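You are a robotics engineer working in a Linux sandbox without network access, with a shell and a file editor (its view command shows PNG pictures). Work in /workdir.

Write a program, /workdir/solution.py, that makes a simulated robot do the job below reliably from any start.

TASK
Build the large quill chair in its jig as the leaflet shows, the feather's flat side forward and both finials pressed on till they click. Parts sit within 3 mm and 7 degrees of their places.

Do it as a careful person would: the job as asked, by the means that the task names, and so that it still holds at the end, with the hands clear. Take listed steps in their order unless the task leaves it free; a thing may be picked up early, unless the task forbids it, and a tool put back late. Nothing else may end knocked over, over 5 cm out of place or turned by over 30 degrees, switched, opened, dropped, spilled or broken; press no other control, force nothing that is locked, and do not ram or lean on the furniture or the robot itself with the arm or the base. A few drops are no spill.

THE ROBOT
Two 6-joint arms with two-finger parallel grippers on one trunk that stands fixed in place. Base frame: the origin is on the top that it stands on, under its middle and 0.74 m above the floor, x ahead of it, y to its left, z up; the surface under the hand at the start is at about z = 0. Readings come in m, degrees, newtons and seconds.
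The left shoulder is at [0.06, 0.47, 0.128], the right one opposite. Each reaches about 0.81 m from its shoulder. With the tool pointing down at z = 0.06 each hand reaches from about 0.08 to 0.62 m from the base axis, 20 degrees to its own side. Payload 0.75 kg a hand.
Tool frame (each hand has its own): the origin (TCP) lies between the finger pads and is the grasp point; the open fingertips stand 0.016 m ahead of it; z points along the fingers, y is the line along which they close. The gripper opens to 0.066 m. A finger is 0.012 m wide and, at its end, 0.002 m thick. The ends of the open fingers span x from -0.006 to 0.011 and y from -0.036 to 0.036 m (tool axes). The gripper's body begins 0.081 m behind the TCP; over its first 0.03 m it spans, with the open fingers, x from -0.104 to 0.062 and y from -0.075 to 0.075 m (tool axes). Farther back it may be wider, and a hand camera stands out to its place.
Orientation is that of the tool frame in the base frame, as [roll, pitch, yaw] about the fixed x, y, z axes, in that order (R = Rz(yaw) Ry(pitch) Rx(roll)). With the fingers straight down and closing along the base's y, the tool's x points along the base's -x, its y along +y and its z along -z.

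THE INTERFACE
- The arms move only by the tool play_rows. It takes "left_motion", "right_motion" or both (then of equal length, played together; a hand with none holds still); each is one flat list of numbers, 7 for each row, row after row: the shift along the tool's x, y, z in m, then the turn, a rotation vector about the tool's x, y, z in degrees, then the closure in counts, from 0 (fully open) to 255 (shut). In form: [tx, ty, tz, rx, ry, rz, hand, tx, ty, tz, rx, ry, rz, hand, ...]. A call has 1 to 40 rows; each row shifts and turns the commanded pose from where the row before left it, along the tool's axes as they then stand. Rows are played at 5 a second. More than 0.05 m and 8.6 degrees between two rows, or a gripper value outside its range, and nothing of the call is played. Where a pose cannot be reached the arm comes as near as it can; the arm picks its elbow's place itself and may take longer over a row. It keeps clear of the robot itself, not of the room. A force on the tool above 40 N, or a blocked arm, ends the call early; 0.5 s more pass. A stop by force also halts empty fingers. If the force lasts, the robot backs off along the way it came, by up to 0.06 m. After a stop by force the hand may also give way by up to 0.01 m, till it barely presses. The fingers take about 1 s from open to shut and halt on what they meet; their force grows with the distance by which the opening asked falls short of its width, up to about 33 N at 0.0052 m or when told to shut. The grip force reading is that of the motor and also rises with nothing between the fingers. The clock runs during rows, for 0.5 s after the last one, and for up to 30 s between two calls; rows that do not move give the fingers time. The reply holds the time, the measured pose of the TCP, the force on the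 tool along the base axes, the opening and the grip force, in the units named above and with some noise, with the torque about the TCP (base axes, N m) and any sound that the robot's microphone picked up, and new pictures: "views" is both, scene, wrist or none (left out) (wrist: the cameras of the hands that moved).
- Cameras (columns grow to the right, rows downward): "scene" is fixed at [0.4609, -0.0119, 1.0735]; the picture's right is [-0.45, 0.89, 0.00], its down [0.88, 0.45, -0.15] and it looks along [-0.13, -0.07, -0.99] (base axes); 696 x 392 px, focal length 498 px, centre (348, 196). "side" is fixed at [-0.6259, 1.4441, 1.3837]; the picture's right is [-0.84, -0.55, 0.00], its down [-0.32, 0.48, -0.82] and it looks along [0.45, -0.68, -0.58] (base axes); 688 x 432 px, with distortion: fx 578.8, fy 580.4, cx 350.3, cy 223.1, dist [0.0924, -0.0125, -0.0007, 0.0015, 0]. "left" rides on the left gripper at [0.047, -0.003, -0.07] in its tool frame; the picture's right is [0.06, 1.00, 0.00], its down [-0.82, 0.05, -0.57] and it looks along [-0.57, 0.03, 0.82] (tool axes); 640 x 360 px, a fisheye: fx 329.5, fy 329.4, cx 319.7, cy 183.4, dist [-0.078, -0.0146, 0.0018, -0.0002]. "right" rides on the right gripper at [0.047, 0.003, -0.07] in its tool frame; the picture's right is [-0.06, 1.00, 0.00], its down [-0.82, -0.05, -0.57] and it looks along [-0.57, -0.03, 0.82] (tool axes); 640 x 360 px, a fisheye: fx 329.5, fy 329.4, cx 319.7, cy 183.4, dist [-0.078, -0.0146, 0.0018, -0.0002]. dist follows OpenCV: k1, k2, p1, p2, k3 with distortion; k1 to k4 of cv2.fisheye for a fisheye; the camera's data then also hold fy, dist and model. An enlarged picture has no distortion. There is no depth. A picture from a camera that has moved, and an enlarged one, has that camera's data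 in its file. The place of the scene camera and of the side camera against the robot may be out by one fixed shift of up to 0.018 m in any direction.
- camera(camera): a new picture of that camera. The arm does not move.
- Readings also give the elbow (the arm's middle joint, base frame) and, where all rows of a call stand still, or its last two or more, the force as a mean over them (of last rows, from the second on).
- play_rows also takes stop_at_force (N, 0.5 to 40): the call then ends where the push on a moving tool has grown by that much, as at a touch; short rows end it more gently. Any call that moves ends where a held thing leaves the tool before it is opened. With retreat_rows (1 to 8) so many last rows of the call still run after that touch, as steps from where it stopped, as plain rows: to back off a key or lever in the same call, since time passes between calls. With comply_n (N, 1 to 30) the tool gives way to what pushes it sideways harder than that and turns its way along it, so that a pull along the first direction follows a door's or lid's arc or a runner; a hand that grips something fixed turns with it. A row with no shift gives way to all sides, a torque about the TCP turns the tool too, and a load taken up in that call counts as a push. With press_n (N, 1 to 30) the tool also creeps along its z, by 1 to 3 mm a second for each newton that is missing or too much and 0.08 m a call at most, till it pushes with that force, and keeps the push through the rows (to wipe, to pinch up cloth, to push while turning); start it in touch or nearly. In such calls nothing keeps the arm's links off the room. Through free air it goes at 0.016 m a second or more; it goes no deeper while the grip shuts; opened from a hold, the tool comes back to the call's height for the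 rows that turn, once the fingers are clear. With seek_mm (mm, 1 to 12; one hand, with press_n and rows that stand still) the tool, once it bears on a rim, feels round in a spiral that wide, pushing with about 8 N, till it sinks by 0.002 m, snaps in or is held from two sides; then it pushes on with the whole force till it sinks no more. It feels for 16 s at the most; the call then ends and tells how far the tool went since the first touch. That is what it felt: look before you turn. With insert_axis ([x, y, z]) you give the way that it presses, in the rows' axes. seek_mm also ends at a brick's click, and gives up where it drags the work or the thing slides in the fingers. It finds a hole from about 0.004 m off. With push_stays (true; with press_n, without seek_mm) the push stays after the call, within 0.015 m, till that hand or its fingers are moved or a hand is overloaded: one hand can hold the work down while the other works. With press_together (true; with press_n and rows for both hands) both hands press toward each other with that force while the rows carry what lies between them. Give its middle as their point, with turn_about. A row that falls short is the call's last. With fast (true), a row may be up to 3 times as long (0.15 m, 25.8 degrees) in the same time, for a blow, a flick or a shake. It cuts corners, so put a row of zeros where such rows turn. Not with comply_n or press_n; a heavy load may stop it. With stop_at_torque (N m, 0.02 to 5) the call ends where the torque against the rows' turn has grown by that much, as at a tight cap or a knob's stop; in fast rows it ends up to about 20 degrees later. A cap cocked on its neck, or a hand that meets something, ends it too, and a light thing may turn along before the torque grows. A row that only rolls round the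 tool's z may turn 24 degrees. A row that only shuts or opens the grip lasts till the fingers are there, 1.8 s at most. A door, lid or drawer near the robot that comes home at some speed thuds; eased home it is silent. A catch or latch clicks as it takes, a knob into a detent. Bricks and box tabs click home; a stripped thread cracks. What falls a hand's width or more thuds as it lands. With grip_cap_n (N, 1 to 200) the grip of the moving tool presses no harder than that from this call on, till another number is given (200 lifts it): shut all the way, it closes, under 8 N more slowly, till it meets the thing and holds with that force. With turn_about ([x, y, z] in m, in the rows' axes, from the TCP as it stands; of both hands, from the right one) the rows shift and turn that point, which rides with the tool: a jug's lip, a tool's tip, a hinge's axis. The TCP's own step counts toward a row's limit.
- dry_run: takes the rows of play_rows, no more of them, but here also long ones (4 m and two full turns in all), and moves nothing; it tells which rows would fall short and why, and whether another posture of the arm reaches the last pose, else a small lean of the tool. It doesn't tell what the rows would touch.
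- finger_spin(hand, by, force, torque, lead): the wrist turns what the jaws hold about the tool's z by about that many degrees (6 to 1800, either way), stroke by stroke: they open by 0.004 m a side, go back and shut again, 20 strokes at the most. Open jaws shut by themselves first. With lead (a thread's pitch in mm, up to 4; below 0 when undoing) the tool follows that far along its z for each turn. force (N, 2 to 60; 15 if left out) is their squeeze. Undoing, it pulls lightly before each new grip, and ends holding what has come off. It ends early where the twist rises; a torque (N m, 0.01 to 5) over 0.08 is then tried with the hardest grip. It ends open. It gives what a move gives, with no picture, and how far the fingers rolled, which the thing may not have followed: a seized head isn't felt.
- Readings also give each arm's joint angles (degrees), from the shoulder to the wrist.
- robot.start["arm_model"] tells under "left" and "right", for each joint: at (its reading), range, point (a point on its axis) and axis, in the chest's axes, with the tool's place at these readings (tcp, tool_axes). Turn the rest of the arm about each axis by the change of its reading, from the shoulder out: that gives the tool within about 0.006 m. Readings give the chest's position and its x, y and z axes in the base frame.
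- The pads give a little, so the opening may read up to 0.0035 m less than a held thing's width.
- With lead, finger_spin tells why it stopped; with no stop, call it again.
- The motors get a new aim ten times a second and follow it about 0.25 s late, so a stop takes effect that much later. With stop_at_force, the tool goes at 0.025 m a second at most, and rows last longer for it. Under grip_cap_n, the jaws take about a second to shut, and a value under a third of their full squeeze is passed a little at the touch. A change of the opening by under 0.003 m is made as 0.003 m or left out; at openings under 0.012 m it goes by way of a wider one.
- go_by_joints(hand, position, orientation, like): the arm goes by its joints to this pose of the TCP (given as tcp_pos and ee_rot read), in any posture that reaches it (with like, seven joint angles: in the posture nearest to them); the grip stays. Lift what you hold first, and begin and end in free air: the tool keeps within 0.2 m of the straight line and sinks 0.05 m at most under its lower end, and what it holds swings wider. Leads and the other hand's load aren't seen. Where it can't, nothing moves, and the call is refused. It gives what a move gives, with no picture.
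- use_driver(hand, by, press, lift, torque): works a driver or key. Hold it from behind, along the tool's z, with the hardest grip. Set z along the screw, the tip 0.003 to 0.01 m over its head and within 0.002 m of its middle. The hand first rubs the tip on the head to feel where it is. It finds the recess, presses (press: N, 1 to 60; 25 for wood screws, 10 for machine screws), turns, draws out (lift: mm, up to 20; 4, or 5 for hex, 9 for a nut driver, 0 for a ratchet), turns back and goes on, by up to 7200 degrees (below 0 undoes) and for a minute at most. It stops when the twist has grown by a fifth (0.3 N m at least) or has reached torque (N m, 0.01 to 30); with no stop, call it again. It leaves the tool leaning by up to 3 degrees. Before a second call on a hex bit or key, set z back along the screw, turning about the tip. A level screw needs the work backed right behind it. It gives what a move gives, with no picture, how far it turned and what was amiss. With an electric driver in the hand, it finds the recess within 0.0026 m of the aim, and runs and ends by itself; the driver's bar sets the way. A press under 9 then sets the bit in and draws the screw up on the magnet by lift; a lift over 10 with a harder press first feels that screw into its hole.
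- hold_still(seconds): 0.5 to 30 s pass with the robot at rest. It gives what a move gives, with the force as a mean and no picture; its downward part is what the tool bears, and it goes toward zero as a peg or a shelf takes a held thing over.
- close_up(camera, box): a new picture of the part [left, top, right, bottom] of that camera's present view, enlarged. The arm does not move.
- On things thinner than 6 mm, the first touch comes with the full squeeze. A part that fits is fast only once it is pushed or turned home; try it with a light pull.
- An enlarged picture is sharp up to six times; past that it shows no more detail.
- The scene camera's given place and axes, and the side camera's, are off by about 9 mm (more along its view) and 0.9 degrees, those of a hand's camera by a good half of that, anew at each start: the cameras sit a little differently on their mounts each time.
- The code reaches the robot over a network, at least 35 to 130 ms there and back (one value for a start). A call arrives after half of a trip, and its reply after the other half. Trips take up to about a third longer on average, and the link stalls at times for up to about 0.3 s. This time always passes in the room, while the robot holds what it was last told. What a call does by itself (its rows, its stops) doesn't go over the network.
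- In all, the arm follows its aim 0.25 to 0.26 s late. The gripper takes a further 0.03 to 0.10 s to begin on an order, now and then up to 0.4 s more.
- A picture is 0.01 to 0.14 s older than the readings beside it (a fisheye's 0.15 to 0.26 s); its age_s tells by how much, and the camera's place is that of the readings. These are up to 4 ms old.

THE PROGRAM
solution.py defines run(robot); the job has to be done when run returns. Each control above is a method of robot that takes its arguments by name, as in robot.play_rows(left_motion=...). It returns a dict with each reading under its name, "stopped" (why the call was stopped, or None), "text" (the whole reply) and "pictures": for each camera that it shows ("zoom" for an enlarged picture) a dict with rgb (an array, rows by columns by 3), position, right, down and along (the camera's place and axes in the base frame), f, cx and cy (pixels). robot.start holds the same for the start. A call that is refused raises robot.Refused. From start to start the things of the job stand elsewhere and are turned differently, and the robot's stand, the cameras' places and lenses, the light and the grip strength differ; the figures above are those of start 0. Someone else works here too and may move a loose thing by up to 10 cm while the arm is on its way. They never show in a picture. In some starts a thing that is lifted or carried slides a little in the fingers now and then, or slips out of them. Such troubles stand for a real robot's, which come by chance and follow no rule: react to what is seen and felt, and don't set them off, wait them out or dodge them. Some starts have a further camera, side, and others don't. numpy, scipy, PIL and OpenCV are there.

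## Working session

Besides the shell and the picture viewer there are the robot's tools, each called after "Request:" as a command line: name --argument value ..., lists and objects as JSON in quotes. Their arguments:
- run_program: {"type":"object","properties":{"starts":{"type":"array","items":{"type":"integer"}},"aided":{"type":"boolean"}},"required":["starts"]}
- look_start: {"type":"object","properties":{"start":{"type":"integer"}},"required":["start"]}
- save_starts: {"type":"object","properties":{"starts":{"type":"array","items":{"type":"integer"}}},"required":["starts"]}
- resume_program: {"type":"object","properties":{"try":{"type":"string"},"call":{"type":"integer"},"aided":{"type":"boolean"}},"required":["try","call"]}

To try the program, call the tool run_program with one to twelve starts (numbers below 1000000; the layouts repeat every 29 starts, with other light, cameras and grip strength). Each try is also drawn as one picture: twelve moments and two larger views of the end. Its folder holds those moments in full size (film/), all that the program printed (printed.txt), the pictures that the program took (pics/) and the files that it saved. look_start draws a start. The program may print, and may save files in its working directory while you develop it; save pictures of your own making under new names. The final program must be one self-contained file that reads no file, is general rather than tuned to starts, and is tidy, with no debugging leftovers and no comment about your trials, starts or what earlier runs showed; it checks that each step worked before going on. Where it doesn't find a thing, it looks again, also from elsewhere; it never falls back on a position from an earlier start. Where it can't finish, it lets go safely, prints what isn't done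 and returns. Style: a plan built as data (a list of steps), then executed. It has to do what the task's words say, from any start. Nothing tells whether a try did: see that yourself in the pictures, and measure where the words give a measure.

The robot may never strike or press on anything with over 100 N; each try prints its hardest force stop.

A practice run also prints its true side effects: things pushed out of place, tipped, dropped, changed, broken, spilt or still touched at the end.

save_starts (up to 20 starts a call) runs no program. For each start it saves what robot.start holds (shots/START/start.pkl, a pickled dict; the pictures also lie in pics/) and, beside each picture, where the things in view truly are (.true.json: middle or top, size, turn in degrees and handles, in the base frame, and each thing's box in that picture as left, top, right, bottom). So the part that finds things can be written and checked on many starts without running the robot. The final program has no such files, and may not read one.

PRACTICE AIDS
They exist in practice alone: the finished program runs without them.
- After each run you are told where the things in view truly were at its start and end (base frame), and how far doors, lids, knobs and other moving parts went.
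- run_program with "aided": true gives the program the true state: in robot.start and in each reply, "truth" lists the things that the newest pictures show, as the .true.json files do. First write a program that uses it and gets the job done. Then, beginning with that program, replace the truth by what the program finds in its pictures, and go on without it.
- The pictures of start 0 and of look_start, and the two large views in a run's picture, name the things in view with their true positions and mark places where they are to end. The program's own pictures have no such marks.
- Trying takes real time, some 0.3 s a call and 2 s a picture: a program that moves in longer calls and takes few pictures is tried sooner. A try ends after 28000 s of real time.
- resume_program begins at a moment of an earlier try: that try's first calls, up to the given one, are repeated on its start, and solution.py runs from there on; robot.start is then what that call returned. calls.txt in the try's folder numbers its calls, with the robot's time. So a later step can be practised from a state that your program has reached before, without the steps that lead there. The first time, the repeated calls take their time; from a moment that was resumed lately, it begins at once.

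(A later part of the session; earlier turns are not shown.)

```bash
cd /workdir/runs/046_start116026; grep -v "^  look#.* ok  " log.txt | cut -c1-175
```

```text
== 12 first finial call 481 t 0 cpu 1
    grip 66 width 66.10
   meas inspect finial 0.80/190 d [-0.  -0.  -0.  -0.1  0.5  0. ] at [   3.4 -302.7   16.5] ax [-54.9 -16.3] yaw 166.4 v88 
 choose right [-4.2  0.  14.1] head -163 lean -19 q [  4. -12. 149.   9.  25. 162.] -> head -30 lean 70 q [ 75.  30.  69. -67. 102. 105.] short 0.00 cost 10.97 opening 28 1s
    grip 28 width 28.10
   meas grab finial 0.86/202 d [-0.3  0.2  0.1  1.4 -3.3  0. ] at [   3.3 -302.9   16.8] ax [-55.2 -15. ] yaw -170.2 v89 
    creep  [-11.5  -4.3  17.2] -> [-2.3  0.4  0.2] turn [-0.1  0.1 -0.1] Fz -0
    creep  [-2.3  0.4 15.7] -> [ 1.5 -0.2  1.1] turn [-0.  -0.1 -0. ] Fz 1
    creep  [ 1.5 -0.2  1.1] -> [ 0.  -0.8  0.2] turn [-0.  0. -0.] Fz -0
    grip 0 width 13.30
  look#496 r ok T 96/106 d [ 0.2 -0.6  0.4] 
   meas grab finial 0.82/243 d [-0.5 -0.4 -0.1 -2.   0.6  0. ] at [   3.8 -303.9   17.3] ax [-54.6 -17. ] yaw -169.7 v90 
   trouble in steadying_pose there is no way to hold the chair down
PRINT first finial: there is no way to hold the chair down
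  did open_up
   meas check_hold finial 0.78/61 d [ 0.2  0.1  0.1  0.1 -0.2  0. ] at [   2.8 -303.9   37.6] ax [-54.9 -16.4] yaw -176.4 v91 
    creep  [-0.7 -0.2 12. ] -> [ 0.3 -0.6  0.4] turn [ 0.   0.1 -0.3] Fz 1
    creep  [ 0.3 -0.6  9.4] -> [ 1.4 -0.   1.1] turn [ 0.  -0.3  0. ] Fz 3
    grip 35.30 width 35.40
    creep  [ 10.9   3.  -33.1] -> [-0.4 -0.1 -1.1] turn [0.1 0.1 0.1] Fz -4
  did put_back
  did open_up
    grip 66 width 66.10
== 99 review [] call 516 t 1068 cpu 8
    rear right leg [ 0.  -0.2  0.4 -0.2  0.3  0.4] 33/37 False
    front right leg [-0.1 -0.6  0.7 -0.2 -0.   0.4] 45/49 False
    rear left leg [-0.2 -0.1  0.3 -0.5 -0.   0. ] 0/0 False
    front left leg [-0.1  0.   0.4 -0.2 -0.  -0. ] 0/0 False
    stretcher [ 0.2 -0.1 -0.2 -0.5 -0.2 -0.1] 251/330 False
    seat [-0.2  0.3 -0.6  0.1  0.  -0.1] 587/630 False
    pad [ 0.4 -0.8 -0.1  1.6  0.5  0.6] 256/270 False
    left post [-0.2 -0.4  0.3 -0.1  0.  -0. ] 170/217 False
    right post [-0.2 -0.4  0.2 -0.2  0.1  0.2] 270/318 False
    back rail [ 0.1  0.  -0.2  0.1 -0.9 -0.3] 446/467 False
    feather [-0.4 -0.2  0.1  0.  -0.   0.9] 137/167 False
    crest [ 0.5  0.7 -0.4  0.1 -0.8  0.3] 201/221 False
== 12 first finial call 516 t 1069 cpu 9
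   meas inspect finial 0.84/190 d [ 0.1  0.  -0.1  0.   0.2 -0. ] at [   5.4 -303.1   16.3] ax [-54.8 -16.7] yaw 156.4 v92 
 RELAY
 choose right [-4.2  0.  14.1] head -163 lean -19 q [  4. -12. 149.  10.  25. 160.] -> head 0 lean -15 q [ 34.   2. 131.  10.  60.  30.] short 0.00 cost 10.54 opening 28 2s
    grip 28 width 28.10
   meas grab finial 0.84/202 d [-0.5 -0.1  0.2  0.6 -3.4 -0. ] at [   5.2 -303.1   16.8] ax [-54.8 -16.2] yaw -170.0 v93 
    creep  [-11.4  -3.3  17. ] -> [-2.3 -0.5 -0.6] turn [-0.   0.2  0. ] Fz -2
    creep  [-2.3 -0.5 14.9] -> [0.8 0.7 1.4] turn [ 0.1 -0.2  0.3] Fz 1
    grip 0 width 13.30
  look#529 r ok T 95/102 d [-0.1 -0.7  0.1] 
   meas grab finial 0.79/240 d [-0.7 -0.2 -0.2 -1.   0.6  0. ] at [   5.7 -303.8   17.5] ax [-54.7 -16.9] yaw -171.6 v94 
   meas check_hold finial 0.84/58 d [ 0.2 -0.1  0.1  0.1 -0.9 -0. ] at [-114.2 -180.4   35.2] ax [57.  -0.2] yaw 2.6 v95 
    creep  [-1.8 -0.5  9.4] -> [0.  0.9 0.1] turn [ 0.2 -0.  -0.2] Fz 1
    creep  [0.  0.9 9.1] -> [0.3 0.5 1. ] turn [ 0.1 -0.1  0.2] Fz 2
    grip 35.30 width 35.40
    creep  [ -9.2   0.2 -33.8] -> [-2.2 -0.5 -3.2] turn [-0.2  0.6  0.1] Fz -5
    grip 66 width 66.10
   meas inspect finial 0.81/253 d [-0. -0. -0.  0. -0.  0.] at [-111.7 -179.7   16.6] ax [57.  -0.5] yaw -0.0 v96 
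 choose right [-2.7  0.  14.8] head -0 lean -34 q [ 27.  15. 121.  17.  76.  21.] -> head 75 lean 50 q [ 42.  -3. 105.  38.  40. -53.] short 0.00 cost 5.33 opening 28 0s
    grip 28 width 28.10
   meas grab finial 0.88/217 d [ 0.3  0.1  0.1 -0.2 -0.4  0. ] at [-111.6 -179.6   16.4] ax [57.  -0.3] yaw -0.0 v97 
    creep  [18.4  1.1 11.6] -> [-0.3  0.4 -1.8] turn [0.2 0.3 0. ] Fz -2
    creep  [-0.3  0.4 13.7] -> [1.  0.4 2. ] turn [ 0.2 -0.4  0. ] Fz 0
    creep  [1.  0.4 2. ] -> [ 0.3 -0.2  1.4] turn [ 0.1 -0.3 -0.2] Fz 2
    grip 0 width 13.30
  look#552 r ok T 206/223 d [-0.1  0.   0.3] 
   meas grab finial 0.86/150 d [-0.1  0.   0.   0.2 -0.5 -0. ] at [-111.6 -179.7   16.4] ax [56.9 -0.6] yaw -0.1 v98 
 steady left head -36 lean 65 q [-79.  36.  76.  77.  39. -32.] apart 43 2s
    grip 14 width 14.20
    creep  [-0.9 -1.  12.2] -> [0.9 1.  0.7] turn [ 0.1  0.3 -0. ] Fz 1
    press (8,) [0.9 1.  7.7] -> [-1.6  1.6 -2. ] turn [-0.4  1.6  0.5] Fz 8
    creep  [3.9 0.9 9.1] -> [ 3.2 -0.4 -0.5] turn [-0.3 -0.2 -0.3] Fz -3
   meas check_hold finial 0.91/111 d [ 0.3 -0.  -0.1  0.2 -0.6 -0. ] at [ 10.   35.4 244.6] ax [-0.1 -0.3] yaw 74.5 v99 
    creep  [ 3.9 -0.9  9.5] -> [ 0.9  0.  -0.4] turn [ 0.1  0.1 -0.2] Fz -2
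    press (5,) [0.9 0.  6.1] -> [-0.2 -1.8 -4.8] turn [-0.8 -0.2  0.2] Fz 3
   !! None snap
    press (11,) [-0.2 -1.8  1.7] -> [ 0.9 -1.5  0.5] turn [-0.2 -0.7  0.3] Fz -1
  look#567 r ok T 594/671 d [-0.6 -0.1  0.6] 
   meas check_hold finial 0.82/100 d [ 1.   0.2  0.3  0.6 -3.8  0. ] at [  6.7  35.2 223. ] ax [-1.2 -3.1] yaw 75.5 v100 
    grip 35.30 width 35.10
    creep  [  7.   25.5 -23. ] -> [ 1.5  0.9 -1.5] turn [ 0.   0.2 -0. ] Fz -1
   meas sits finial 0.93/208 d [-0.2 -0.3  1.2  1.9 -0.7  0. ] at [  7.   36.  222.5] ax [-0.7 -1.9] yaw -0.5 v101 
  sits True [-0.2 -0.3  1.2  1.9 -0.7  0. ] sd 1.5
== 13 second finial call 574 t 1200 cpu 21
    grip 66 width 66.10
   meas inspect finial 0.81/244 d [ 0.3 -0.1  0.  -0.1  0.   0. ] at [  39.5 -272.1   15.8] ax [15.7 54.8] yaw 64.1 v102 
 choose right [-3.4  0.  15.5] head 74 lean -34 q [ 29.  24. 105. -24.  78. -32.] -> head 44 lean 50 q [ 48. -17. 118.  -9.  29.  11.] short 0.00 cost 4.63 opening 28 0s
    grip 28 width 28.10
   meas grab finial 0.88/216 d [-0.5  0.2 -0.   0.5 -0.1  0. ] at [  39.4 -272.1   16.3] ax [16.2 54.7] yaw 64.3 v103 
    creep  [ 2.8 18.8  9.9] -> [-1.1  1.7 -3.9] turn [0.4 0.7 0. ] Fz -3
    creep  [-1.1  1.7 11.6] -> [1.4 0.3 2.3] turn [ 0.1 -0.3  0.3] Fz -0
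    creep  [1.4 0.3 2.3] -> [-0.8  0.4  1.9] turn [ 0.2 -0.  -0.1] Fz 1
    creep  [-0.8  0.4  1.9] -> [ 0.  -0.2  1.3] turn [ 0.  -0.  -0.1] Fz 1
    grip 0 width 13.30
  look#591 r ok T 143/157 d [-0.4 -0.3  0.2] 
   meas grab finial 0.80/152 d [-0.  -0.2  0.  -0.4 -0.6 -0. ] at [  39.3 -272.1   16.3] ax [16.  54.7] yaw 64.3 v104 
 steady left head -51 lean 55 q [-73.  32.  77.  46.  25. -83.] apart 41 2s
    grip 14 width 14.20
    creep  [ 0.2 -1.6 17.1] -> [0.6 2.2 0.8] turn [0.2 0.2 0.1] Fz -0
    creep  [0.6 2.2 0.8] -> [ 0.4 -0.1 -0.5] turn [ 0.  -0.1 -0.2] Fz -0
    press (8,) [ 0.4 -0.1  6.5] -> [-0.2  0.9 -0.2] turn [-0.1  0.6  0.3] Fz 10
    creep  [1.9 0.2 7.7] -> [ 1.9  1.6 -0.1] turn [-0.2  0.1 -0.1] Fz -1
   meas check_hold finial 0.89/113 d [ 0.1 -0.  -0.   0.1 -0.5 -0. ] at [  8.2 -34.3 245.1] ax [-0.3 -0.2] yaw 44.5 v105 
    creep  [ 1.8  0.9 10.3] -> [0.3 0.7 1.6] turn [ 0.3 -0.3 -0.1] Fz -1
    press (5,) [0.3 0.7 8.1] -> [-0.3 -1.  -4.1] turn [-0.5  0.4 -0.1] Fz 2
    press (11,) [-0.3 -1.   2. ] -> [ 0.2 -0.3  1.9] turn [ 0.2 -0.2  0.1] Fz -0
  look#607 r ok T 777/938 d [-1.  -0.2  0.3] 
   meas check_hold finial 0.80/130 d [ 0.2 -0.  -0.1 -0.2 -0.5  0. ] at [  5.8 -35.9 223.9] ax [-0.5 -0.1] yaw 44.6 v106 
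   !! None snap
    press (13,) [-0.2 -0.3  1.7] -> [-0.1 -0.6  0.6] turn [0.1 0.1 0.2] Fz 3
  look#610 r ok T 783/925 d [-1.2 -0.4  0.3] 
   meas check_hold finial 0.74/129 d [-0.1 -0.   0.1 -0.   0.3  0. ] at [  5.6 -36.5 222.9] ax [0.5 0.3] yaw 44.9 v107 
    grip 35.30 width 35.40
    creep  [ 18.7  18.7 -22.9] -> [-0.4  0.3 -1.3] turn [-0.   0.1 -0. ] Fz -0
   meas sits finial 0.74/213 d [-0.4  0.1  0.5  0.3 -0.5 -0. ] at [  7.3 -34.4 221.8] ax [-0.5 -0.3] yaw 0.1 v108 
  sits True [-0.4  0.1  0.5  0.3 -0.5 -0. ] sd 1.5
    grip 66 width 65.80
    grip 66 width 66.10
== 99 review [] call 629 t 1327 cpu 32
    rear right leg [-0.3 -0.2  0.5 -0.2  0.2  0.5] 34/37 False
    front right leg [-0.2 -0.8  0.8 -0.3 -0.1  0.5] 50/53 False
    rear left leg [-0.2  0.2  0.5 -0.2  0.   0.1] 0/0 False
    front left leg [-0.2  0.2  0.5 -0.2 -0.1  0. ] 0/0 False
    stretcher [ 0.1 -0.2 -0.3 -0.6 -0.2 -0.1] 246/330 False
    seat [-0.2  0.8 -0.7  0.1 -0.  -0.2] 594/631 False
    pad [ 0.2 -1.2  0.1  1.4  0.5  0.1] 250/266 False
    left post [-0.3 -0.1  0.3 -0.2 -0.   0.2] 155/202 False
    right post [-0.2  0.2  0.3 -0.3  0.1  0.4] 243/286 False
    back rail [ 0.3 -0.  -0.2  0.1 -1.  -0.2] 444/465 False
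    feather [-0.4 -0.3  0.1  0.1  0.   0.6] 139/168 False
    crest [ 0.9  0.7 -0.3  0.1 -1.4  0.1] 168/188 False
    first finial [-0.9 -0.7  0.7  1.1  0.  -0.1] 60/67 True
    second finial [-0.3  0.5  0.5  1.1 -0.7  0.5] 87/102 True
PRINT The chair is built.
end call 631 t 1334.30 cpu 32.69
```

```bash
cd /workdir/dev; ls; wc -l p*.py; cat build.sh; cat sum.sh
```

```text
build.sh
dbg.py
devlib.py
draw.py
e.py
ed.py
lay.py
o1.txt
o2.txt
old
p1_geom.py
p2_arm.py
p3_see.py
p4_parts.py
p5_bench.py
p6_job.py
p7_plan.py
sum.sh
t1.py
t10.py
t2.py
t3.py
t4.py
t5.py
t6.py
t7.py
t8.py
t9.py
vs.py
   224 p1_geom.py
   275 p2_arm.py
   287 p3_see.py
   151 p4_parts.py
   438 p5_bench.py
   614 p6_job.py
    36 p7_plan.py
  2025 total
#!/bin/bash
# build.sh LAST [RUN STEP]
cd /workdir/dev; R=None; [ -n "$2" ] && R="'/workdir/runs/$2/state_$3.pkl'" && grep "^== $3 " ../runs/$2/log.txt
(cat p[1-9]*.py; echo; echo "LAST, RESUME = $1, $R"; cat draw.py dbg.py) > ../solution.py; python -m py_compile ../solution.py
for r in ../runs/$1*; do echo "$(basename $r): $(grep '^==' $r/log.txt | awk '{printf "%s:%s ",$2,$(NF-2)}') $(grep 'end call' $r/log.txt)"; grep -nE "PRINT|regrip|sits False|review \[.[a-z]|^[A-Za-z<>_.]*(Error|Trouble)|!!|FAIL|choose none" $r/log.txt | cut -c1-150 | head -${2:-8}; done
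```

```bash
cd /workdir/dev; cat p6_job.py
```

```text
# ---------------------------------------------------------------- handling parts

PAD = np.array([2.8, 0, 8])
ATTEMPTS = 8
AJAR = 14  # The opening of fingers that only push; shut ones could pinch what they push.
Grasp = collections.namedtuple("Grasp", "arm hold width approach opening twin short cost")
Grasp.__doc__ = """An arm; its tool's pose in the part's frame and the width between the fingers, once shut and on the
way in; the twin of the goal that the part goes to; how far short of it the fingers let go; how awkward it all is."""
# Ways in where room is tight: the hand comes askew (closing squares the part) or less wide open (mm to spare).
KNACKS = [(np.eye(3), 13), (np.eye(3), 7)] + [
    (rot(axis, side * angle * DEG), spare) for axis, angle, spare in ((Y, 8, 10), (X, 8, 10), (Z, 20, 14), (Z, 45, 22))
    for side in (1, -1)]


def settled(place):
    """A pose made upright if it leans by less than pictures can tell."""
    return flat(*place[:3, 3], yaw_of(place)) if lean_of(place) < 1.8 * DEG else place


def grip_doubt(hold, shift, turn):
    """The covariance of a part's pose from deviations along and about the gripping pads' axes."""
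    j = carry(hold @ pose(PAD))
    return j @ spread(shift, turn) @ j.T


class Builder(Bench):
    """Finds, takes, fits and checks the parts."""

    def __init__(self, robot):
        super().__init__(robot)
        self.done, self.losses = {"jig": self.jig}, 0

    # ------------------------------------------------------------ finding

    def leaf_through(self, part, album):
        """The places at which the pictures seem to show a part, the likeliest first."""
        ground, found = self.ground(part), []
        for arm, picture, place in album:
            view = View(picture, place)
            block_fingers(view, arm.eye, 66)
            found.append(self.spot(arm, [view], part, ground))
            if found[-1][0] > 0.8:
                break
        return [place for score, place in sorted(found, key=lambda f: -f[0]) if score > 0.42]

    def inspect(self, arm, views, part):
        """Make sure of a loose part's pose from close by; False if it is not about there."""
        if part.name in RODS and lean_of(part.pose) < 20 * DEG:
            return self.measure(arm, views, part, [part.pose], spread((0.5, 0.5, 3), 1.5), 9) > 0.5
        ground = self.ground(part)
        ground = ground[np.linalg.norm((ground - part.centre())[:, :2], axis=1) < 22]
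        score, place = self.spot(arm, views, part, ground)
        if score > 0.5:
            self.refine(arm, views, part, place, self.lying_doubt(part))
        return score > 0.5

    def view_closely(self, part, turn=0):
        """Bring a camera near a part's believed place and look at it."""
        at = part.centre()
        lean = 35 if at[2] > 45 else 0
        for arm in sorted(self.arms, key=lambda a: norm(apply(a.stand, a.shoulder) - at)):
            if not arm.held and self.gaze(arm, at, 125 + 1.2 * part.radius, turn * arm.side, lean):
                return arm, self.look(arm, [(at, part.radius + 12)], [part])
        raise Trouble(f"no camera gets near the {part.name}")

    def find(self, part):
        """Find a loose part: at its believed place, in the last picture, or by looking round again."""
        def places():
            if part.pose is not None:
                yield part.pose
            part.pose = None
            yield from self.leaf_through(part, self.album[-1:])[:1]
            for shift in (0, 1):
                self.album = []
                for arm in self.arms:
                    self.scan(arm, shift)
                yield from self.leaf_through(part, self.album)[:3]

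        for place in places():
            part.pose, part.cov = place, self.lying_doubt(part)
            arm, views = self.view_closely(part)
            if self.inspect(arm, views, part):
                return
            self.album.append((arm, views[0].picture, views[0].pose))
            part.pose = None
        raise Trouble(f"the {part.name} is not to be found")

    # ------------------------------------------------------------ choosing a grasp

    def seating(self, step, height):
        """The part's level pose when its underside is at that height of what it goes on."""
        things = {"mat": self.mat, **self.done}
        at = np.array([apply(settled(things[name].pose), (x, y, height)) for name, x, y in step.onto])
        own, middle = np.array(step.own, float), at.mean(0)
        yaw = wrap(yaw_of(things[step.onto[0][0]].pose), np.pi)
        if len(own) > 1:
            yaw = np.angle(np.sum((at - middle)[:, :2] @ (1, 1j) * (own @ (1, -1j))))
        return flat(*middle, yaw)

    def choose(self, part, mouth, home, knack=KNACKS[0]):
        """The best way to take a part and bring it by way of the mouth (None: nowhere) to its home, or None."""
        def approach(place, hold):
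            grip = pose(apply(place @ hold, PAD))
            return grip @ pose(r=knack[0]) @ inv(grip) @ place @ hold

        def easiest(arm, place, hold, aim=np.matmul):
            postures = [arm.solve(inv(arm.stand) @ aim(twin, hold)) for twin in part.twins(place)]
            costs = [strain(q) + 30 * (twin @ hold)[2, 1] ** 2 if arm.allows(q) else np.inf
                     for q, twin in zip(postures, part.twins(place))]
            return [(costs[k], k) for k in np.argsort(costs)[:7] if costs[k] < 14]

        @functools.lru_cache(None)
        def taking(k, twin):
            arm, hold, width = holds[k]
            tool = approach(part.twins(part.pose)[twin], hold)
            if not arm.reaches(tool, backed(tool, 35), lifted(tool, 30)):
                return np.inf
            room = self.clearance(arm, tool, width, ignore=[part])
            for back in (0, 10, 22, 35):
                if room > 0:
                    room = min(room, self.clearance(arm, backed(tool, back), min(66, width + knack[1])) - back / 15)
            return 2 * np.exp(-room / 2) if room > 0 else np.inf

        @functools.lru_cache(None)
        def fitting(k, twin):
            if mouth is None:
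                return 0, 0
            arm, hold, width = holds[k]
            top, bottom = (part.twins(place)[twin] @ hold for place in (mouth, home))
            depth = norm(top[:3, 3] - bottom[:3, 3])
            for short in np.arange(0, max(0.6 * depth, 3) if depth > 30 or part.name == "pad" else 1, 2 + depth // 25):
                tool = lifted(bottom, short)
                if not arm.reaches(tool, backed(tool, 35), lifted(top, 24)):
                    continue
                way = (tool, lifted(tool, (depth - short) / 2), lifted(top, 10), backed(tool, 15), backed(tool, 35))
                room = min(self.clearance(arm, t, min(66, width + 8), ignore=[part]) for t in way)
                if room > 0.5:
                    return 3 * np.exp(-room / 3) + short / 15, short
            return np.inf, 0

        holds, options = [], []
        for arm, (point, angle, width, leans, drawback, *roll) in itertools.product(self.arms, part.handles):
            for lean in leans:
                hold = pointing(point, angle * DEG, lean * DEG) @ flat(0, 0, 0, sum(roll) * DEG)
                picks = easiest(arm, part.pose, hold @ pose(-PAD), approach)
                places = easiest(arm, mouth, hold @ pose(-PAD)) if picks and mouth is not None else [(0, 0)]
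                for deep in (8,) if part.name in RODS and lean_of(part.pose) < 1 else (8, 6, 4.5, 3.5):
                    shifted = hold @ pose(-PAD - (0, 0, 8 - deep))
                    foot = apply(inv(shifted @ arm.eye), (0, 0, 0))
                    blind = max(0, np.arctan2(abs(foot[1]), foot[2]) / DEG - 24) / 3 if part.turns == 24 else 0
                    holds.append((arm, shifted, width))
                    base = drawback + 0.25 * (8 - deep) + blind + (lean / 45) ** 2 + RANDOM.uniform(0, 3 * part.mishaps)
                    options += [(base + a + 1.5 * b, len(holds) - 1, i, j) for a, i in picks for b, j in places
                                if i == j or not part.mounted]
        best = (np.inf,)
        for base, k, i, j in sorted(options):
            if base > best[0]:
                break
            if taking(k, i) < np.inf:
                best = min(best, (base + taking(k, i) + fitting(k, j)[0], k, i, j))
        if best[0] == np.inf:
            return None
        cost, k, i, j = best
        arm, hold, width = holds[k]
        hold = part.twins(np.eye(4))[i] @ hold
        return Grasp(arm, hold, width, inv(part.pose) @ approach(part.pose, hold), min(66, width + knack[1]),
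                     (j - i) % part.turns, fitting(k, j)[1], cost)

    def route(self, step, part):
        """A grasp that takes the part home, or one and a place to lay it from where that is much easier."""
        mouth, home, lying = self.seating(step, step.gates[0]), self.seating(step, step.home), part.pose
        for knack in KNACKS:
            direct = self.choose(part, mouth, home, knack)
            if direct and (direct.cost < 11 or part.name in RODS):
                return direct, None
            if not direct and not self.choose(part, None, None, knack):
                continue
            for place in itertools.islice(self.free_places(part), 30):
                part.pose = place
                onward = self.choose(part, mouth, home)
                part.pose = lying
                grasp = onward and onward.cost < 8 and self.choose(part, lifted(place, 5), place, knack)
                if grasp and (not direct or grasp.cost < direct.cost + 2):
                    return grasp, part.twins(place)[grasp.twin]
            if direct:
                return direct, None
        raise Trouble(f"there is no way to take the {part.name}")

    def free_places(self, part):
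        """Poses in which a part could lie on the mat, clear of all else; those near the jig's front first."""
        spots = grid(np.arange(-135, 61, 32.5), np.arange(-360, 361, 30), [MAT])
        fixtures = Shape()
        fixtures.boxes = self.mat.shape.boxes[1:]
        others = [(fixtures, np.eye(4))] + [(p.shape, inv(p.pose)) for p in self.standing() if p is not part]
        turns = np.arange(0, 360 / (part.turns if part.turns < 24 else 1), 45) * DEG
        while len(spots):
            spot = spots[np.argmin(np.hypot(spots[:, 0] + 100, np.abs(spots[:, 1]) - 170))]
            places = [flat(*spot, turn) @ part.rest for turn in turns]
            places = [p for p in places if min(s.gap(apply(back @ p, part.hull)).min() for s, back in others) > 12]
            yield from places
            spots = spots[np.linalg.norm(spots - spot, axis=1) > (70 if places else 1)]

    # ------------------------------------------------------------ taking and laying down

    def grab(self, part, grasp):
        """Close the fingers on a part and measure how it sits in them."""
        arm, hold = grasp.arm, grasp.hold
        self.make_way(arm)
        arm.grip(grasp.opening)
        self.travel(arm, arm.reach(backed(part.pose @ grasp.approach, 35)))
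        views = self.look(arm, [(part.centre(), part.radius)], [part])
        believed = part.pose
        if self.refine(arm, views, part, part.pose, part.cov + spread((0.5, 0.5, 0.1), 1)) < 0.45:
            part.pose = believed
            raise Trouble(f"the {part.name} is not where it was")
        if part.turns == 24:
            m = believed[:3, :3].T @ part.pose[:3, :3]
            part.pose = part.pose @ flat(0, 0, 0, np.arctan2(m[0, 1] - m[1, 0], m[0, 0] + m[1, 1]))
        tool = part.pose @ grasp.approach
        arm.creep(backed(tool, 16) if part.name in RODS else lifted(tool, 16), 5)
        arm.settle(lifted(tool, 0.5), PAD, 1.4, 1.6)
        arm.grip(0)
        arm.play([arm.order] * 2)
        if not -5 < arm.width - grasp.width < 2.5:
            raise Trouble(f"the fingers close to {arm.width:.0f} mm on the {part.name}")
        views = self.look(arm, [(part.centre(), part.radius)], [part], touching=True)
        tool = views[0].pose @ inv(arm.eye)
        off = to_twist(inv(tool @ pose(PAD)) @ part.pose @ hold @ pose(PAD)) * (0, 1, 0, 1, 0, 1)
        squared = tool @ pose(PAD) @ from_twist(-off) @ inv(tool @ pose(PAD)) @ part.pose
        self.measure(arm, views, part, [squared], grip_doubt(hold, (0.4, 1, 0.4), (1, 0.6, 1)), 9)
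        part.anchor = part.pose = inv(views[0].pose) @ part.pose
        part.rides, part.mounted, arm.held = True, False, part

    def check_hold(self, arm, views):
        """Measure how the held part sits in the fingers: it may have slid between the pads, or else rolled."""
        part, pad, fits = arm.held, inv(arm.eye) @ pose(PAD), []
        far, near, rolls = np.arange(-12, 12.1), np.arange(-4, 4.1, 2), np.arange(-4, 5) * min(5 * DEG, 2 / part.radius)
        part.pose = part.anchor
        for moves, turn in ((grid(far, [0], far, [0], np.arange(-20, 21, 2) * DEG, [0]), (0.7, 1.5, 0.7)),
                            (grid(near, [0], near, rolls, rolls, rolls), 4)):
            starts = self.likely(arm, views[0], part, pad @ from_twists(moves) @ inv(pad), 2)
            share = self.measure(arm, views, part, starts, grip_doubt(inv(arm.eye @ part.anchor), 0.5, turn))
            fits.append((share, part.pose))
            if share > 0.66:
                break
        share, part.pose = max(fits, key=lambda f: f[0])
        if arm.width < 3 or share < 0.4:
            part.pose = part.anchor
            raise Trouble(f"the {part.name} is not seen in the fingers")
        if share > 0.55 and np.abs(apply(part.pose, part.hull) - apply(part.anchor, part.hull)).max() > 2.5:
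            part.anchor = part.pose

    def let_go(self, arm, place):
        """Open the fingers and draw them back from the part, which is then believed to be at the place."""
        part, tool = arm.held, arm.tool()
        widths = [min(66, arm.width + spare) for spare in (22, 15, 9)]
        rooms = [min(self.clearance(arm, backed(tool, back), width) for back in (0, 12, 24, 35)) for width in widths]
        arm.grip(next(width for width, room in zip(widths, rooms) if room > min(5, rooms[-1] - 0.5)))
        arm.play([arm.order])
        part.pose, part.rides, arm.held = place, False, None
        self.back_off(arm)

    def back_off(self, arm):
        tool = arm.tool()
        arm.creep(next((goal for goal in (backed(tool, 35), backed(tool, 20)) if arm.reaches(goal)), tool), 6, free=False)

    def lay_down(self, arm, place):
        part = arm.held
        self.travel(arm, arm.reach(lifted(place, 20) @ inv(arm.eye @ part.pose)))
        self.check_hold(arm, self.look(arm))
        for height in (9, 0):
            arm.creep(lifted(place, height) @ inv(arm.eye @ part.pose), free=height > 0)
        self.let_go(arm, place)

    def fetch(self, step, part):
        """Take a part so that it can be fitted; if it lies too awkwardly for that, lay it better first."""
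        for _ in range(3):
            if part.name not in RODS or part.strayed:
< truncated lines 279-308 >
...= tips[apply(tool, tips)[:, 2].argmin()]
            tool = pose(point - apply(tool, tip)) @ tool
            cost = strain(arm.reach(tool)) + roll ** 2
            if cost < best[0] and arm.reaches(tool):
                way = [backed(lifted(tool, 22), back) for back in (0, 30, 60, 90)]
                room = min(self.clearance(arm, t, AJAR) for t in way) if arm.reaches(*way) else 0
                apart = min(hands_apart((t, AJAR), (other, 35)) for t in way for other in (top, backed(bottom, 35)))
                if room > 10 and apart > 25 and self.clearance(arm, lifted(tool, 4), AJAR) > 1.5:
                    best = min(best, (cost + 20 / room + 100 / apart, tool, tip), key=lambda b: b[0])
        if best[0] == np.inf:
            raise Trouble("there is no way to hold the chair down")
        return best[1:]

    def steady(self, fitting):
        """Hold the chair down with the free hand, so that a hard push on a post cannot tip the seat."""
        name, spot, force = fitting.step.steadied
        arm, part = self.other(fitting.arm), self.done[name]
        point = apply(part.pose, spot)
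        tool, tip = self.steadying_pose(arm, point, fitting)
        arm.grip(AJAR)
        self.travel(arm, arm.reach(lifted(tool, 22)))
        self.look(arm)
        tool, arm.steadies = pose(apply(part.pose, spot) - point) @ tool, True
        arm.settle(lifted(tool, 7), tip, 2, 3)
        arm.press(tool, tip, force)
        self.loosen(1.5, 1)
        miss = apply(arm.tool(), tip) - apply(tool, tip)
        if norm(miss[:2]) > 9 or not -7 < miss[2] < 2.5:
            raise Trouble(f"the {arm.hand} hand does not bear on the {name}")

    def stop_steadying(self):
        for arm in self.arms:
            if arm.steadies:
                arm.steadies = False
                arm.glide(lifted(arm.tool(), 22), pace=4, free=False)
                arm.glide(backed(arm.tool(), 90), pace=10)
                self.loosen(1.5, 1)

    def loosen(self, shift, turn):
        """Allow that the parts of the chair may have moved a little."""
        for part in self.done.values():
            part.cov = part.cov + spread((shift, shift, shift / 6), turn)

    # ------------------------------------------------------------ after a mishap

    def off_mouth(self, step, arm):
        """How far the held part is beside, and how far above, the mouth of its place."""
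        off = (arm.camera() @ arm.held.pose - self.seating(step, step.gates[0]))[:3, 3]
        return norm(off[:2]), off[2]

    def put_back(self, step, arm):
        """Return the held part to where it was taken from, or to a free place."""
        part = arm.held
        if part.name in RODS and lean_of(part.origin) < 20 * DEG:
            x, y, z = part.origin[:3, 3]
            top = next(box[1, 2] for box in self.mat.shape.boxes[1:3] if box[0, 1] * y > 0)
            Fitting(self, Step("rack", part.name, [("mat", x, y)], MIDDLE, [top], z), arm).run()
            part.mounted = False
            return
        for place in itertools.chain([part.origin], itertools.islice(self.free_places(part), 20)):
            for twin in part.twins(place):
                tool = twin @ inv(arm.eye @ part.pose)
                if arm.reaches(tool, lifted(tool, 20)) and self.clearance(arm, tool, arm.width + 9) > 0:
                    return self.lay_down(arm, twin)
        raise Trouble(f"there is no place to lay the {part.name}")

    def set_down(self, step, arm):
        """Lower the held part onto the mat just as it hangs."""
        part = arm.held
        hanging = pose(r=(arm.camera() @ part.pose)[:3, :3])
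        points = apply(hanging, part.hull)
        for place in itertools.islice(self.free_places(part), 0, 160, 4):
            place = pose((*(apply(place, part.middle) - points.mean(0))[:2], MAT + 1 - points[:, 2].min())) @ hanging
            tool = place @ inv(arm.eye @ part.pose)
            if arm.reaches(tool, lifted(tool, 20)) and self.clearance(arm, tool, arm.width + 9) > 0:
                self.travel(arm, arm.reach(lifted(tool, 20)))
                arm.creep(tool, free=False)
                return self.let_go(arm, place)
        raise Trouble(f"there is no place to set the {part.name} down")

    def release(self, step, arm):
        """Open the fingers where they are."""
        arm.held.mounted = self.off_mouth(step, arm)[0] < 30
        self.let_go(arm, arm.camera() @ arm.held.pose)

    def open_up(self, step, arm):
        """Draw an empty hand back from what it is near."""
        if self.clearance(arm, arm.tool(), arm.width) < 12 or arm.closure == 255:
            arm.grip(min(66, arm.width + 12 * (arm.closure == 255)))
            self.back_off(arm)

    def recover(self, step):
        """Leave both hands empty and clear; a held part stays on the chair only if it is threaded on it."""
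        for arm in [arm for arm in self.arms if not arm.steadies]:
            for remedy in (self.put_back, self.set_down, self.release, self.open_up):
                try:
                    if arm.held and remedy != self.release:
                        arm.play([arm.order] * 4)
                        beside, above = self.off_mouth(step, arm)
                        if arm.width < 3 or beside < 8 and above < -2:
                            continue
                    if bool(arm.held) != (remedy == self.open_up):
                        remedy(step, arm)
                except Trouble as trouble:
                    print(f"{step.name}: {trouble}")
        self.stop_steadying()

    # ------------------------------------------------------------ checking and building

    def is_home(self, step, part):
        off = inv(self.seating(step, step.home)) @ part.pose
        turned = abs(wrap(yaw_of(off), 2 * np.pi / part.turns)) if part.turns < 24 else 0
        unclicked = step.clicks and not part.clicked and off[2, 3] > 0.7
        return norm(off[:3, 3]) < 2.3 and lean_of(off) < 4 * DEG and turned < 3.5 * DEG and not unclicked

    def sits(self, step, part, near=None):
        """Look whether a mounted part is home: with the arm that is near it, or else from elsewhere.
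        The feather's turn shows only from the side. A part that is not seen there counts as loose again."""
        self.loosen(0.3, (0.2, 0.2, 0.5))
        swivels = part.name == "feather"
        moves = from_twists(grid([0], [0], np.arange(-6, step.gates[0] - step.home + 3, 0.7), [0], [0],
                                 np.arange(-24, 25, 4) * DEG if swivels else [0]))
        for turn in (0, 15, -15) if swivels else (None, 40, -10) if near else (0, 40, -30):
            part.pose = self.seating(step, step.home)
            if turn is None:
                arm, views = near, self.look(near, [(part.centre(), part.radius)], [part])
            else:
                arm, views = self.view_closely(part, turn)
            part.pose = home = self.seating(step, step.home)
            starts = self.likely(arm, views[0], part, home @ moves @ inv(home), 1.5)
            share = self.measure(arm, views, part, starts, spread((0.3, 0.3, 2), (1.5, 1.5, 8 if swivels else 1.5)))
            if share > 0.45 and part.cov[5, 5] < (2 * DEG) ** 2:
                return self.is_home(step, part)
        part.mounted, part.pose = False, None
        return False

    def review(self, plan):
        """Look the chair over from both sides; the steps whose parts have left their places are no longer done.
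        A part is taken to be in place as long as a later one that rests on it, or shuts it in, is."""
        steps, evidence = [step for step in plan if step.name in self.done], collections.Counter()
        low, middle, high = apply(self.jig.pose, [(0, 0, 65), (20, 0, 125), (42, 0, 175)])
        for arm in self.arms if steps else ():
            self.loosen(0.6, 0.6)
            if self.gaze(arm, middle, 270, -15 * arm.side, 30):
                self.look(arm, [(low, 65), (high, 65)])
                for name, part in self.done.items():
                    evidence[name] += part.matched - 0.3 * part.seen
        kept, lost = [], []
        for step in reversed(steps):
            part = self.done[step.name]
            shut_in = any(later.onto == step.onto or step.name in [name for name, _, _ in later.onto] for later in kept)
            if shut_in or evidence[step.name] > -8 and self.is_home(step, part) or self.sits(step, part):
                kept.append(step)
            else:
                lost.append(step)
                del self.done[step.name]
        self.losses += len(lost)
        if self.losses > 2:
            raise Trouble("the chair has come apart")
        return lost

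    def perform(self, step, part):
        """Fetch a part, or take hold of it again on the chair, and fit it; True if it is then seen to be home."""
        if part.mounted and self.sits(step, part):
            return True
        grasp = self.regrip(step, part) if part.mounted else self.fetch(step, part)
        fitting = Fitting(self, step, grasp.arm, grasp.twin, grasp.short)
        if step.steadied:
            self.steady(fitting)
        fitting.run()
        self.stop_steadying()
        home = self.sits(step, part, grasp.arm)
        if not part.mounted:
            raise Trouble(f"the {part.name} is not seen in its place")
        return home

    def build(self, plan):
        """Do the first step that is not done, till none is left and the whole chair looks right."""
        while self.undone(plan) or self.review(plan):
            step = self.undone(plan)[0]
            alike = [s for s in plan if s.kind == step.kind]
            part = [p for p in self.parts if p.name == step.kind][alike.index(step)]
            part.tries += 1
            if part.tries > ATTEMPTS:
                raise Trouble(f"the {step.name} could not be fitted")
            try:
                if self.perform(step, part):
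                    self.done[step.name] = part
            except Trouble as trouble:
                print(f"{step.name}: {trouble}")
                part.mishaps += 1
                self.recover(step)
                self.review(plan)

    def undone(self, plan):
        return [step for step in plan if step.name not in self.done]

    def take_stock(self):
        self.survey()
        for part in self.parts:
            if part.pose is None:
                found = self.leaf_through(part, self.album)
                if found:
                    part.pose, part.cov = found[0], self.lying_doubt(part)


class Fitting:
    """Threads a held part through its gates and brings it home. Heights are those of the step."""

    def __init__(self, builder, step, arm, twin=0, short=0):
        self.builder, self.step, self.arm, self.part = builder, step, arm, arm.held
        self.twin, self.bottom = twin, step.home + short
        self.now, self.tilt = self.height(arm.camera()), 0

    def place(self, height):
        return self.part.twins(self.builder.seating(self.step, height))[self.twin]

    def tool(self, height):
        return self.place(height) @ inv(self.arm.eye @ self.part.pose)

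    def foot(self):
        return (self.arm.eye @ self.part.pose)[:3, 3]

    def height(self, camera):
        """The height of the part's highest hole or peg."""
        points = apply(camera @ self.part.pose, [(x, y, 0) for x, y in self.step.own])
        return points[:, 2].max() - self.place(0)[2, 3]

    def look(self, touching=True):
        radius = 18 if self.part.radius < 14 or self.part.name in RODS else 0.8 * self.part.radius
        spot = self.place(min(self.now, self.step.gates[0]))[:3, 3], radius
        views = self.builder.look(self.arm, [spot], touching=touching)
        self.builder.check_hold(self.arm, views)
        self.now, self.tilt = self.height(views[0].pose), lean_of(views[0].pose @ self.part.pose)

    def creep(self, height, free=False):
        self.arm.creep(self.tool(height), free=free)
        self.now = self.height(self.arm.camera())

    def press(self, height, force, keep=1.0, pace=1.5):
        self.arm.press(self.tool(height), self.foot(), force, keep, pace)
        self.now = self.height(self.arm.camera())

    def passes(self, gate):
        """Try to get through a gate: a loose sleeve by its own way down, a close fit under a light push."""
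        loose = len(self.step.gates) > 1
        for force in (0, 0, 5) if loose else (5, 7):
            if force:
                self.press(min(gate - 1.5, self.now), force)
            else:
                self.creep(min(gate, self.now) - 6)
            if gate - self.bottom > 10:
                self.look()
                if self.tilt > 4 * DEG:
                    break
            if self.now < gate - 3.2 or not loose and self.now > gate - 0.7:
                break
        return self.now < gate - 3.2

    def slides_home(self):
        while self.now > self.bottom + 20:
            before = self.now
            self.creep(before - 16)
            if self.now > before - 9:
                self.press(self.now, 6)
                self.look()
                if self.now > before - 6:
                    return False
        if self.bottom > self.step.home:
            self.creep(self.bottom + 2)
            return True
        for force in self.step.forces:
            self.press(max(self.bottom, self.now - 2) if self.step.clicks else self.bottom, force, 1.2 / force, 2.5)
            self.look()
            if self.arm.snapped if self.step.clicks else self.now < self.bottom + 2.2:
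                return True
            if self.tilt > 12 * DEG or self.now < self.bottom - 3:
                return False
        return self.step.clicks

    def run(self):
        arm, gates = self.arm, self.step.gates
        arm.snapped, passed = False, sum(self.now < gate - 3.2 for gate in gates)
        if norm((arm.camera() @ self.part.pose - self.place(self.now))[:2, 3]) > 15:
            self.builder.travel(arm, arm.reach(self.tool(gates[0] + 24)))
            self.creep(gates[0] + 15, free=True)
            passed = 0
        elif not passed:
            self.creep(gates[0] + 9)
        for attempt in range(1, 13):
            for gate in gates[passed:]:
                if not passed:
                    self.look(touching=False)
                aside = 0.8 if self.part.name == "pad" else 1.3
                arm.settle(self.tool(min(self.now, gate + 5) if passed else gate + 5), self.foot(), aside, 2.5)
                self.now = self.height(arm.camera())
                if not self.passes(gate):
                    break
                passed += 1
            if passed == len(gates) and self.slides_home():
                self.part.mounted, self.part.clicked = True, self.part.clicked or arm.snapped
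                return self.builder.let_go(arm, self.place(self.step.home))
            passed = 0 if attempt % 3 == 0 else min(passed, len(gates) - 1)
            self.creep(max(self.now + 4, gates[passed] + 9))
        raise Trouble(f"the {self.part.name} does not go in")
```

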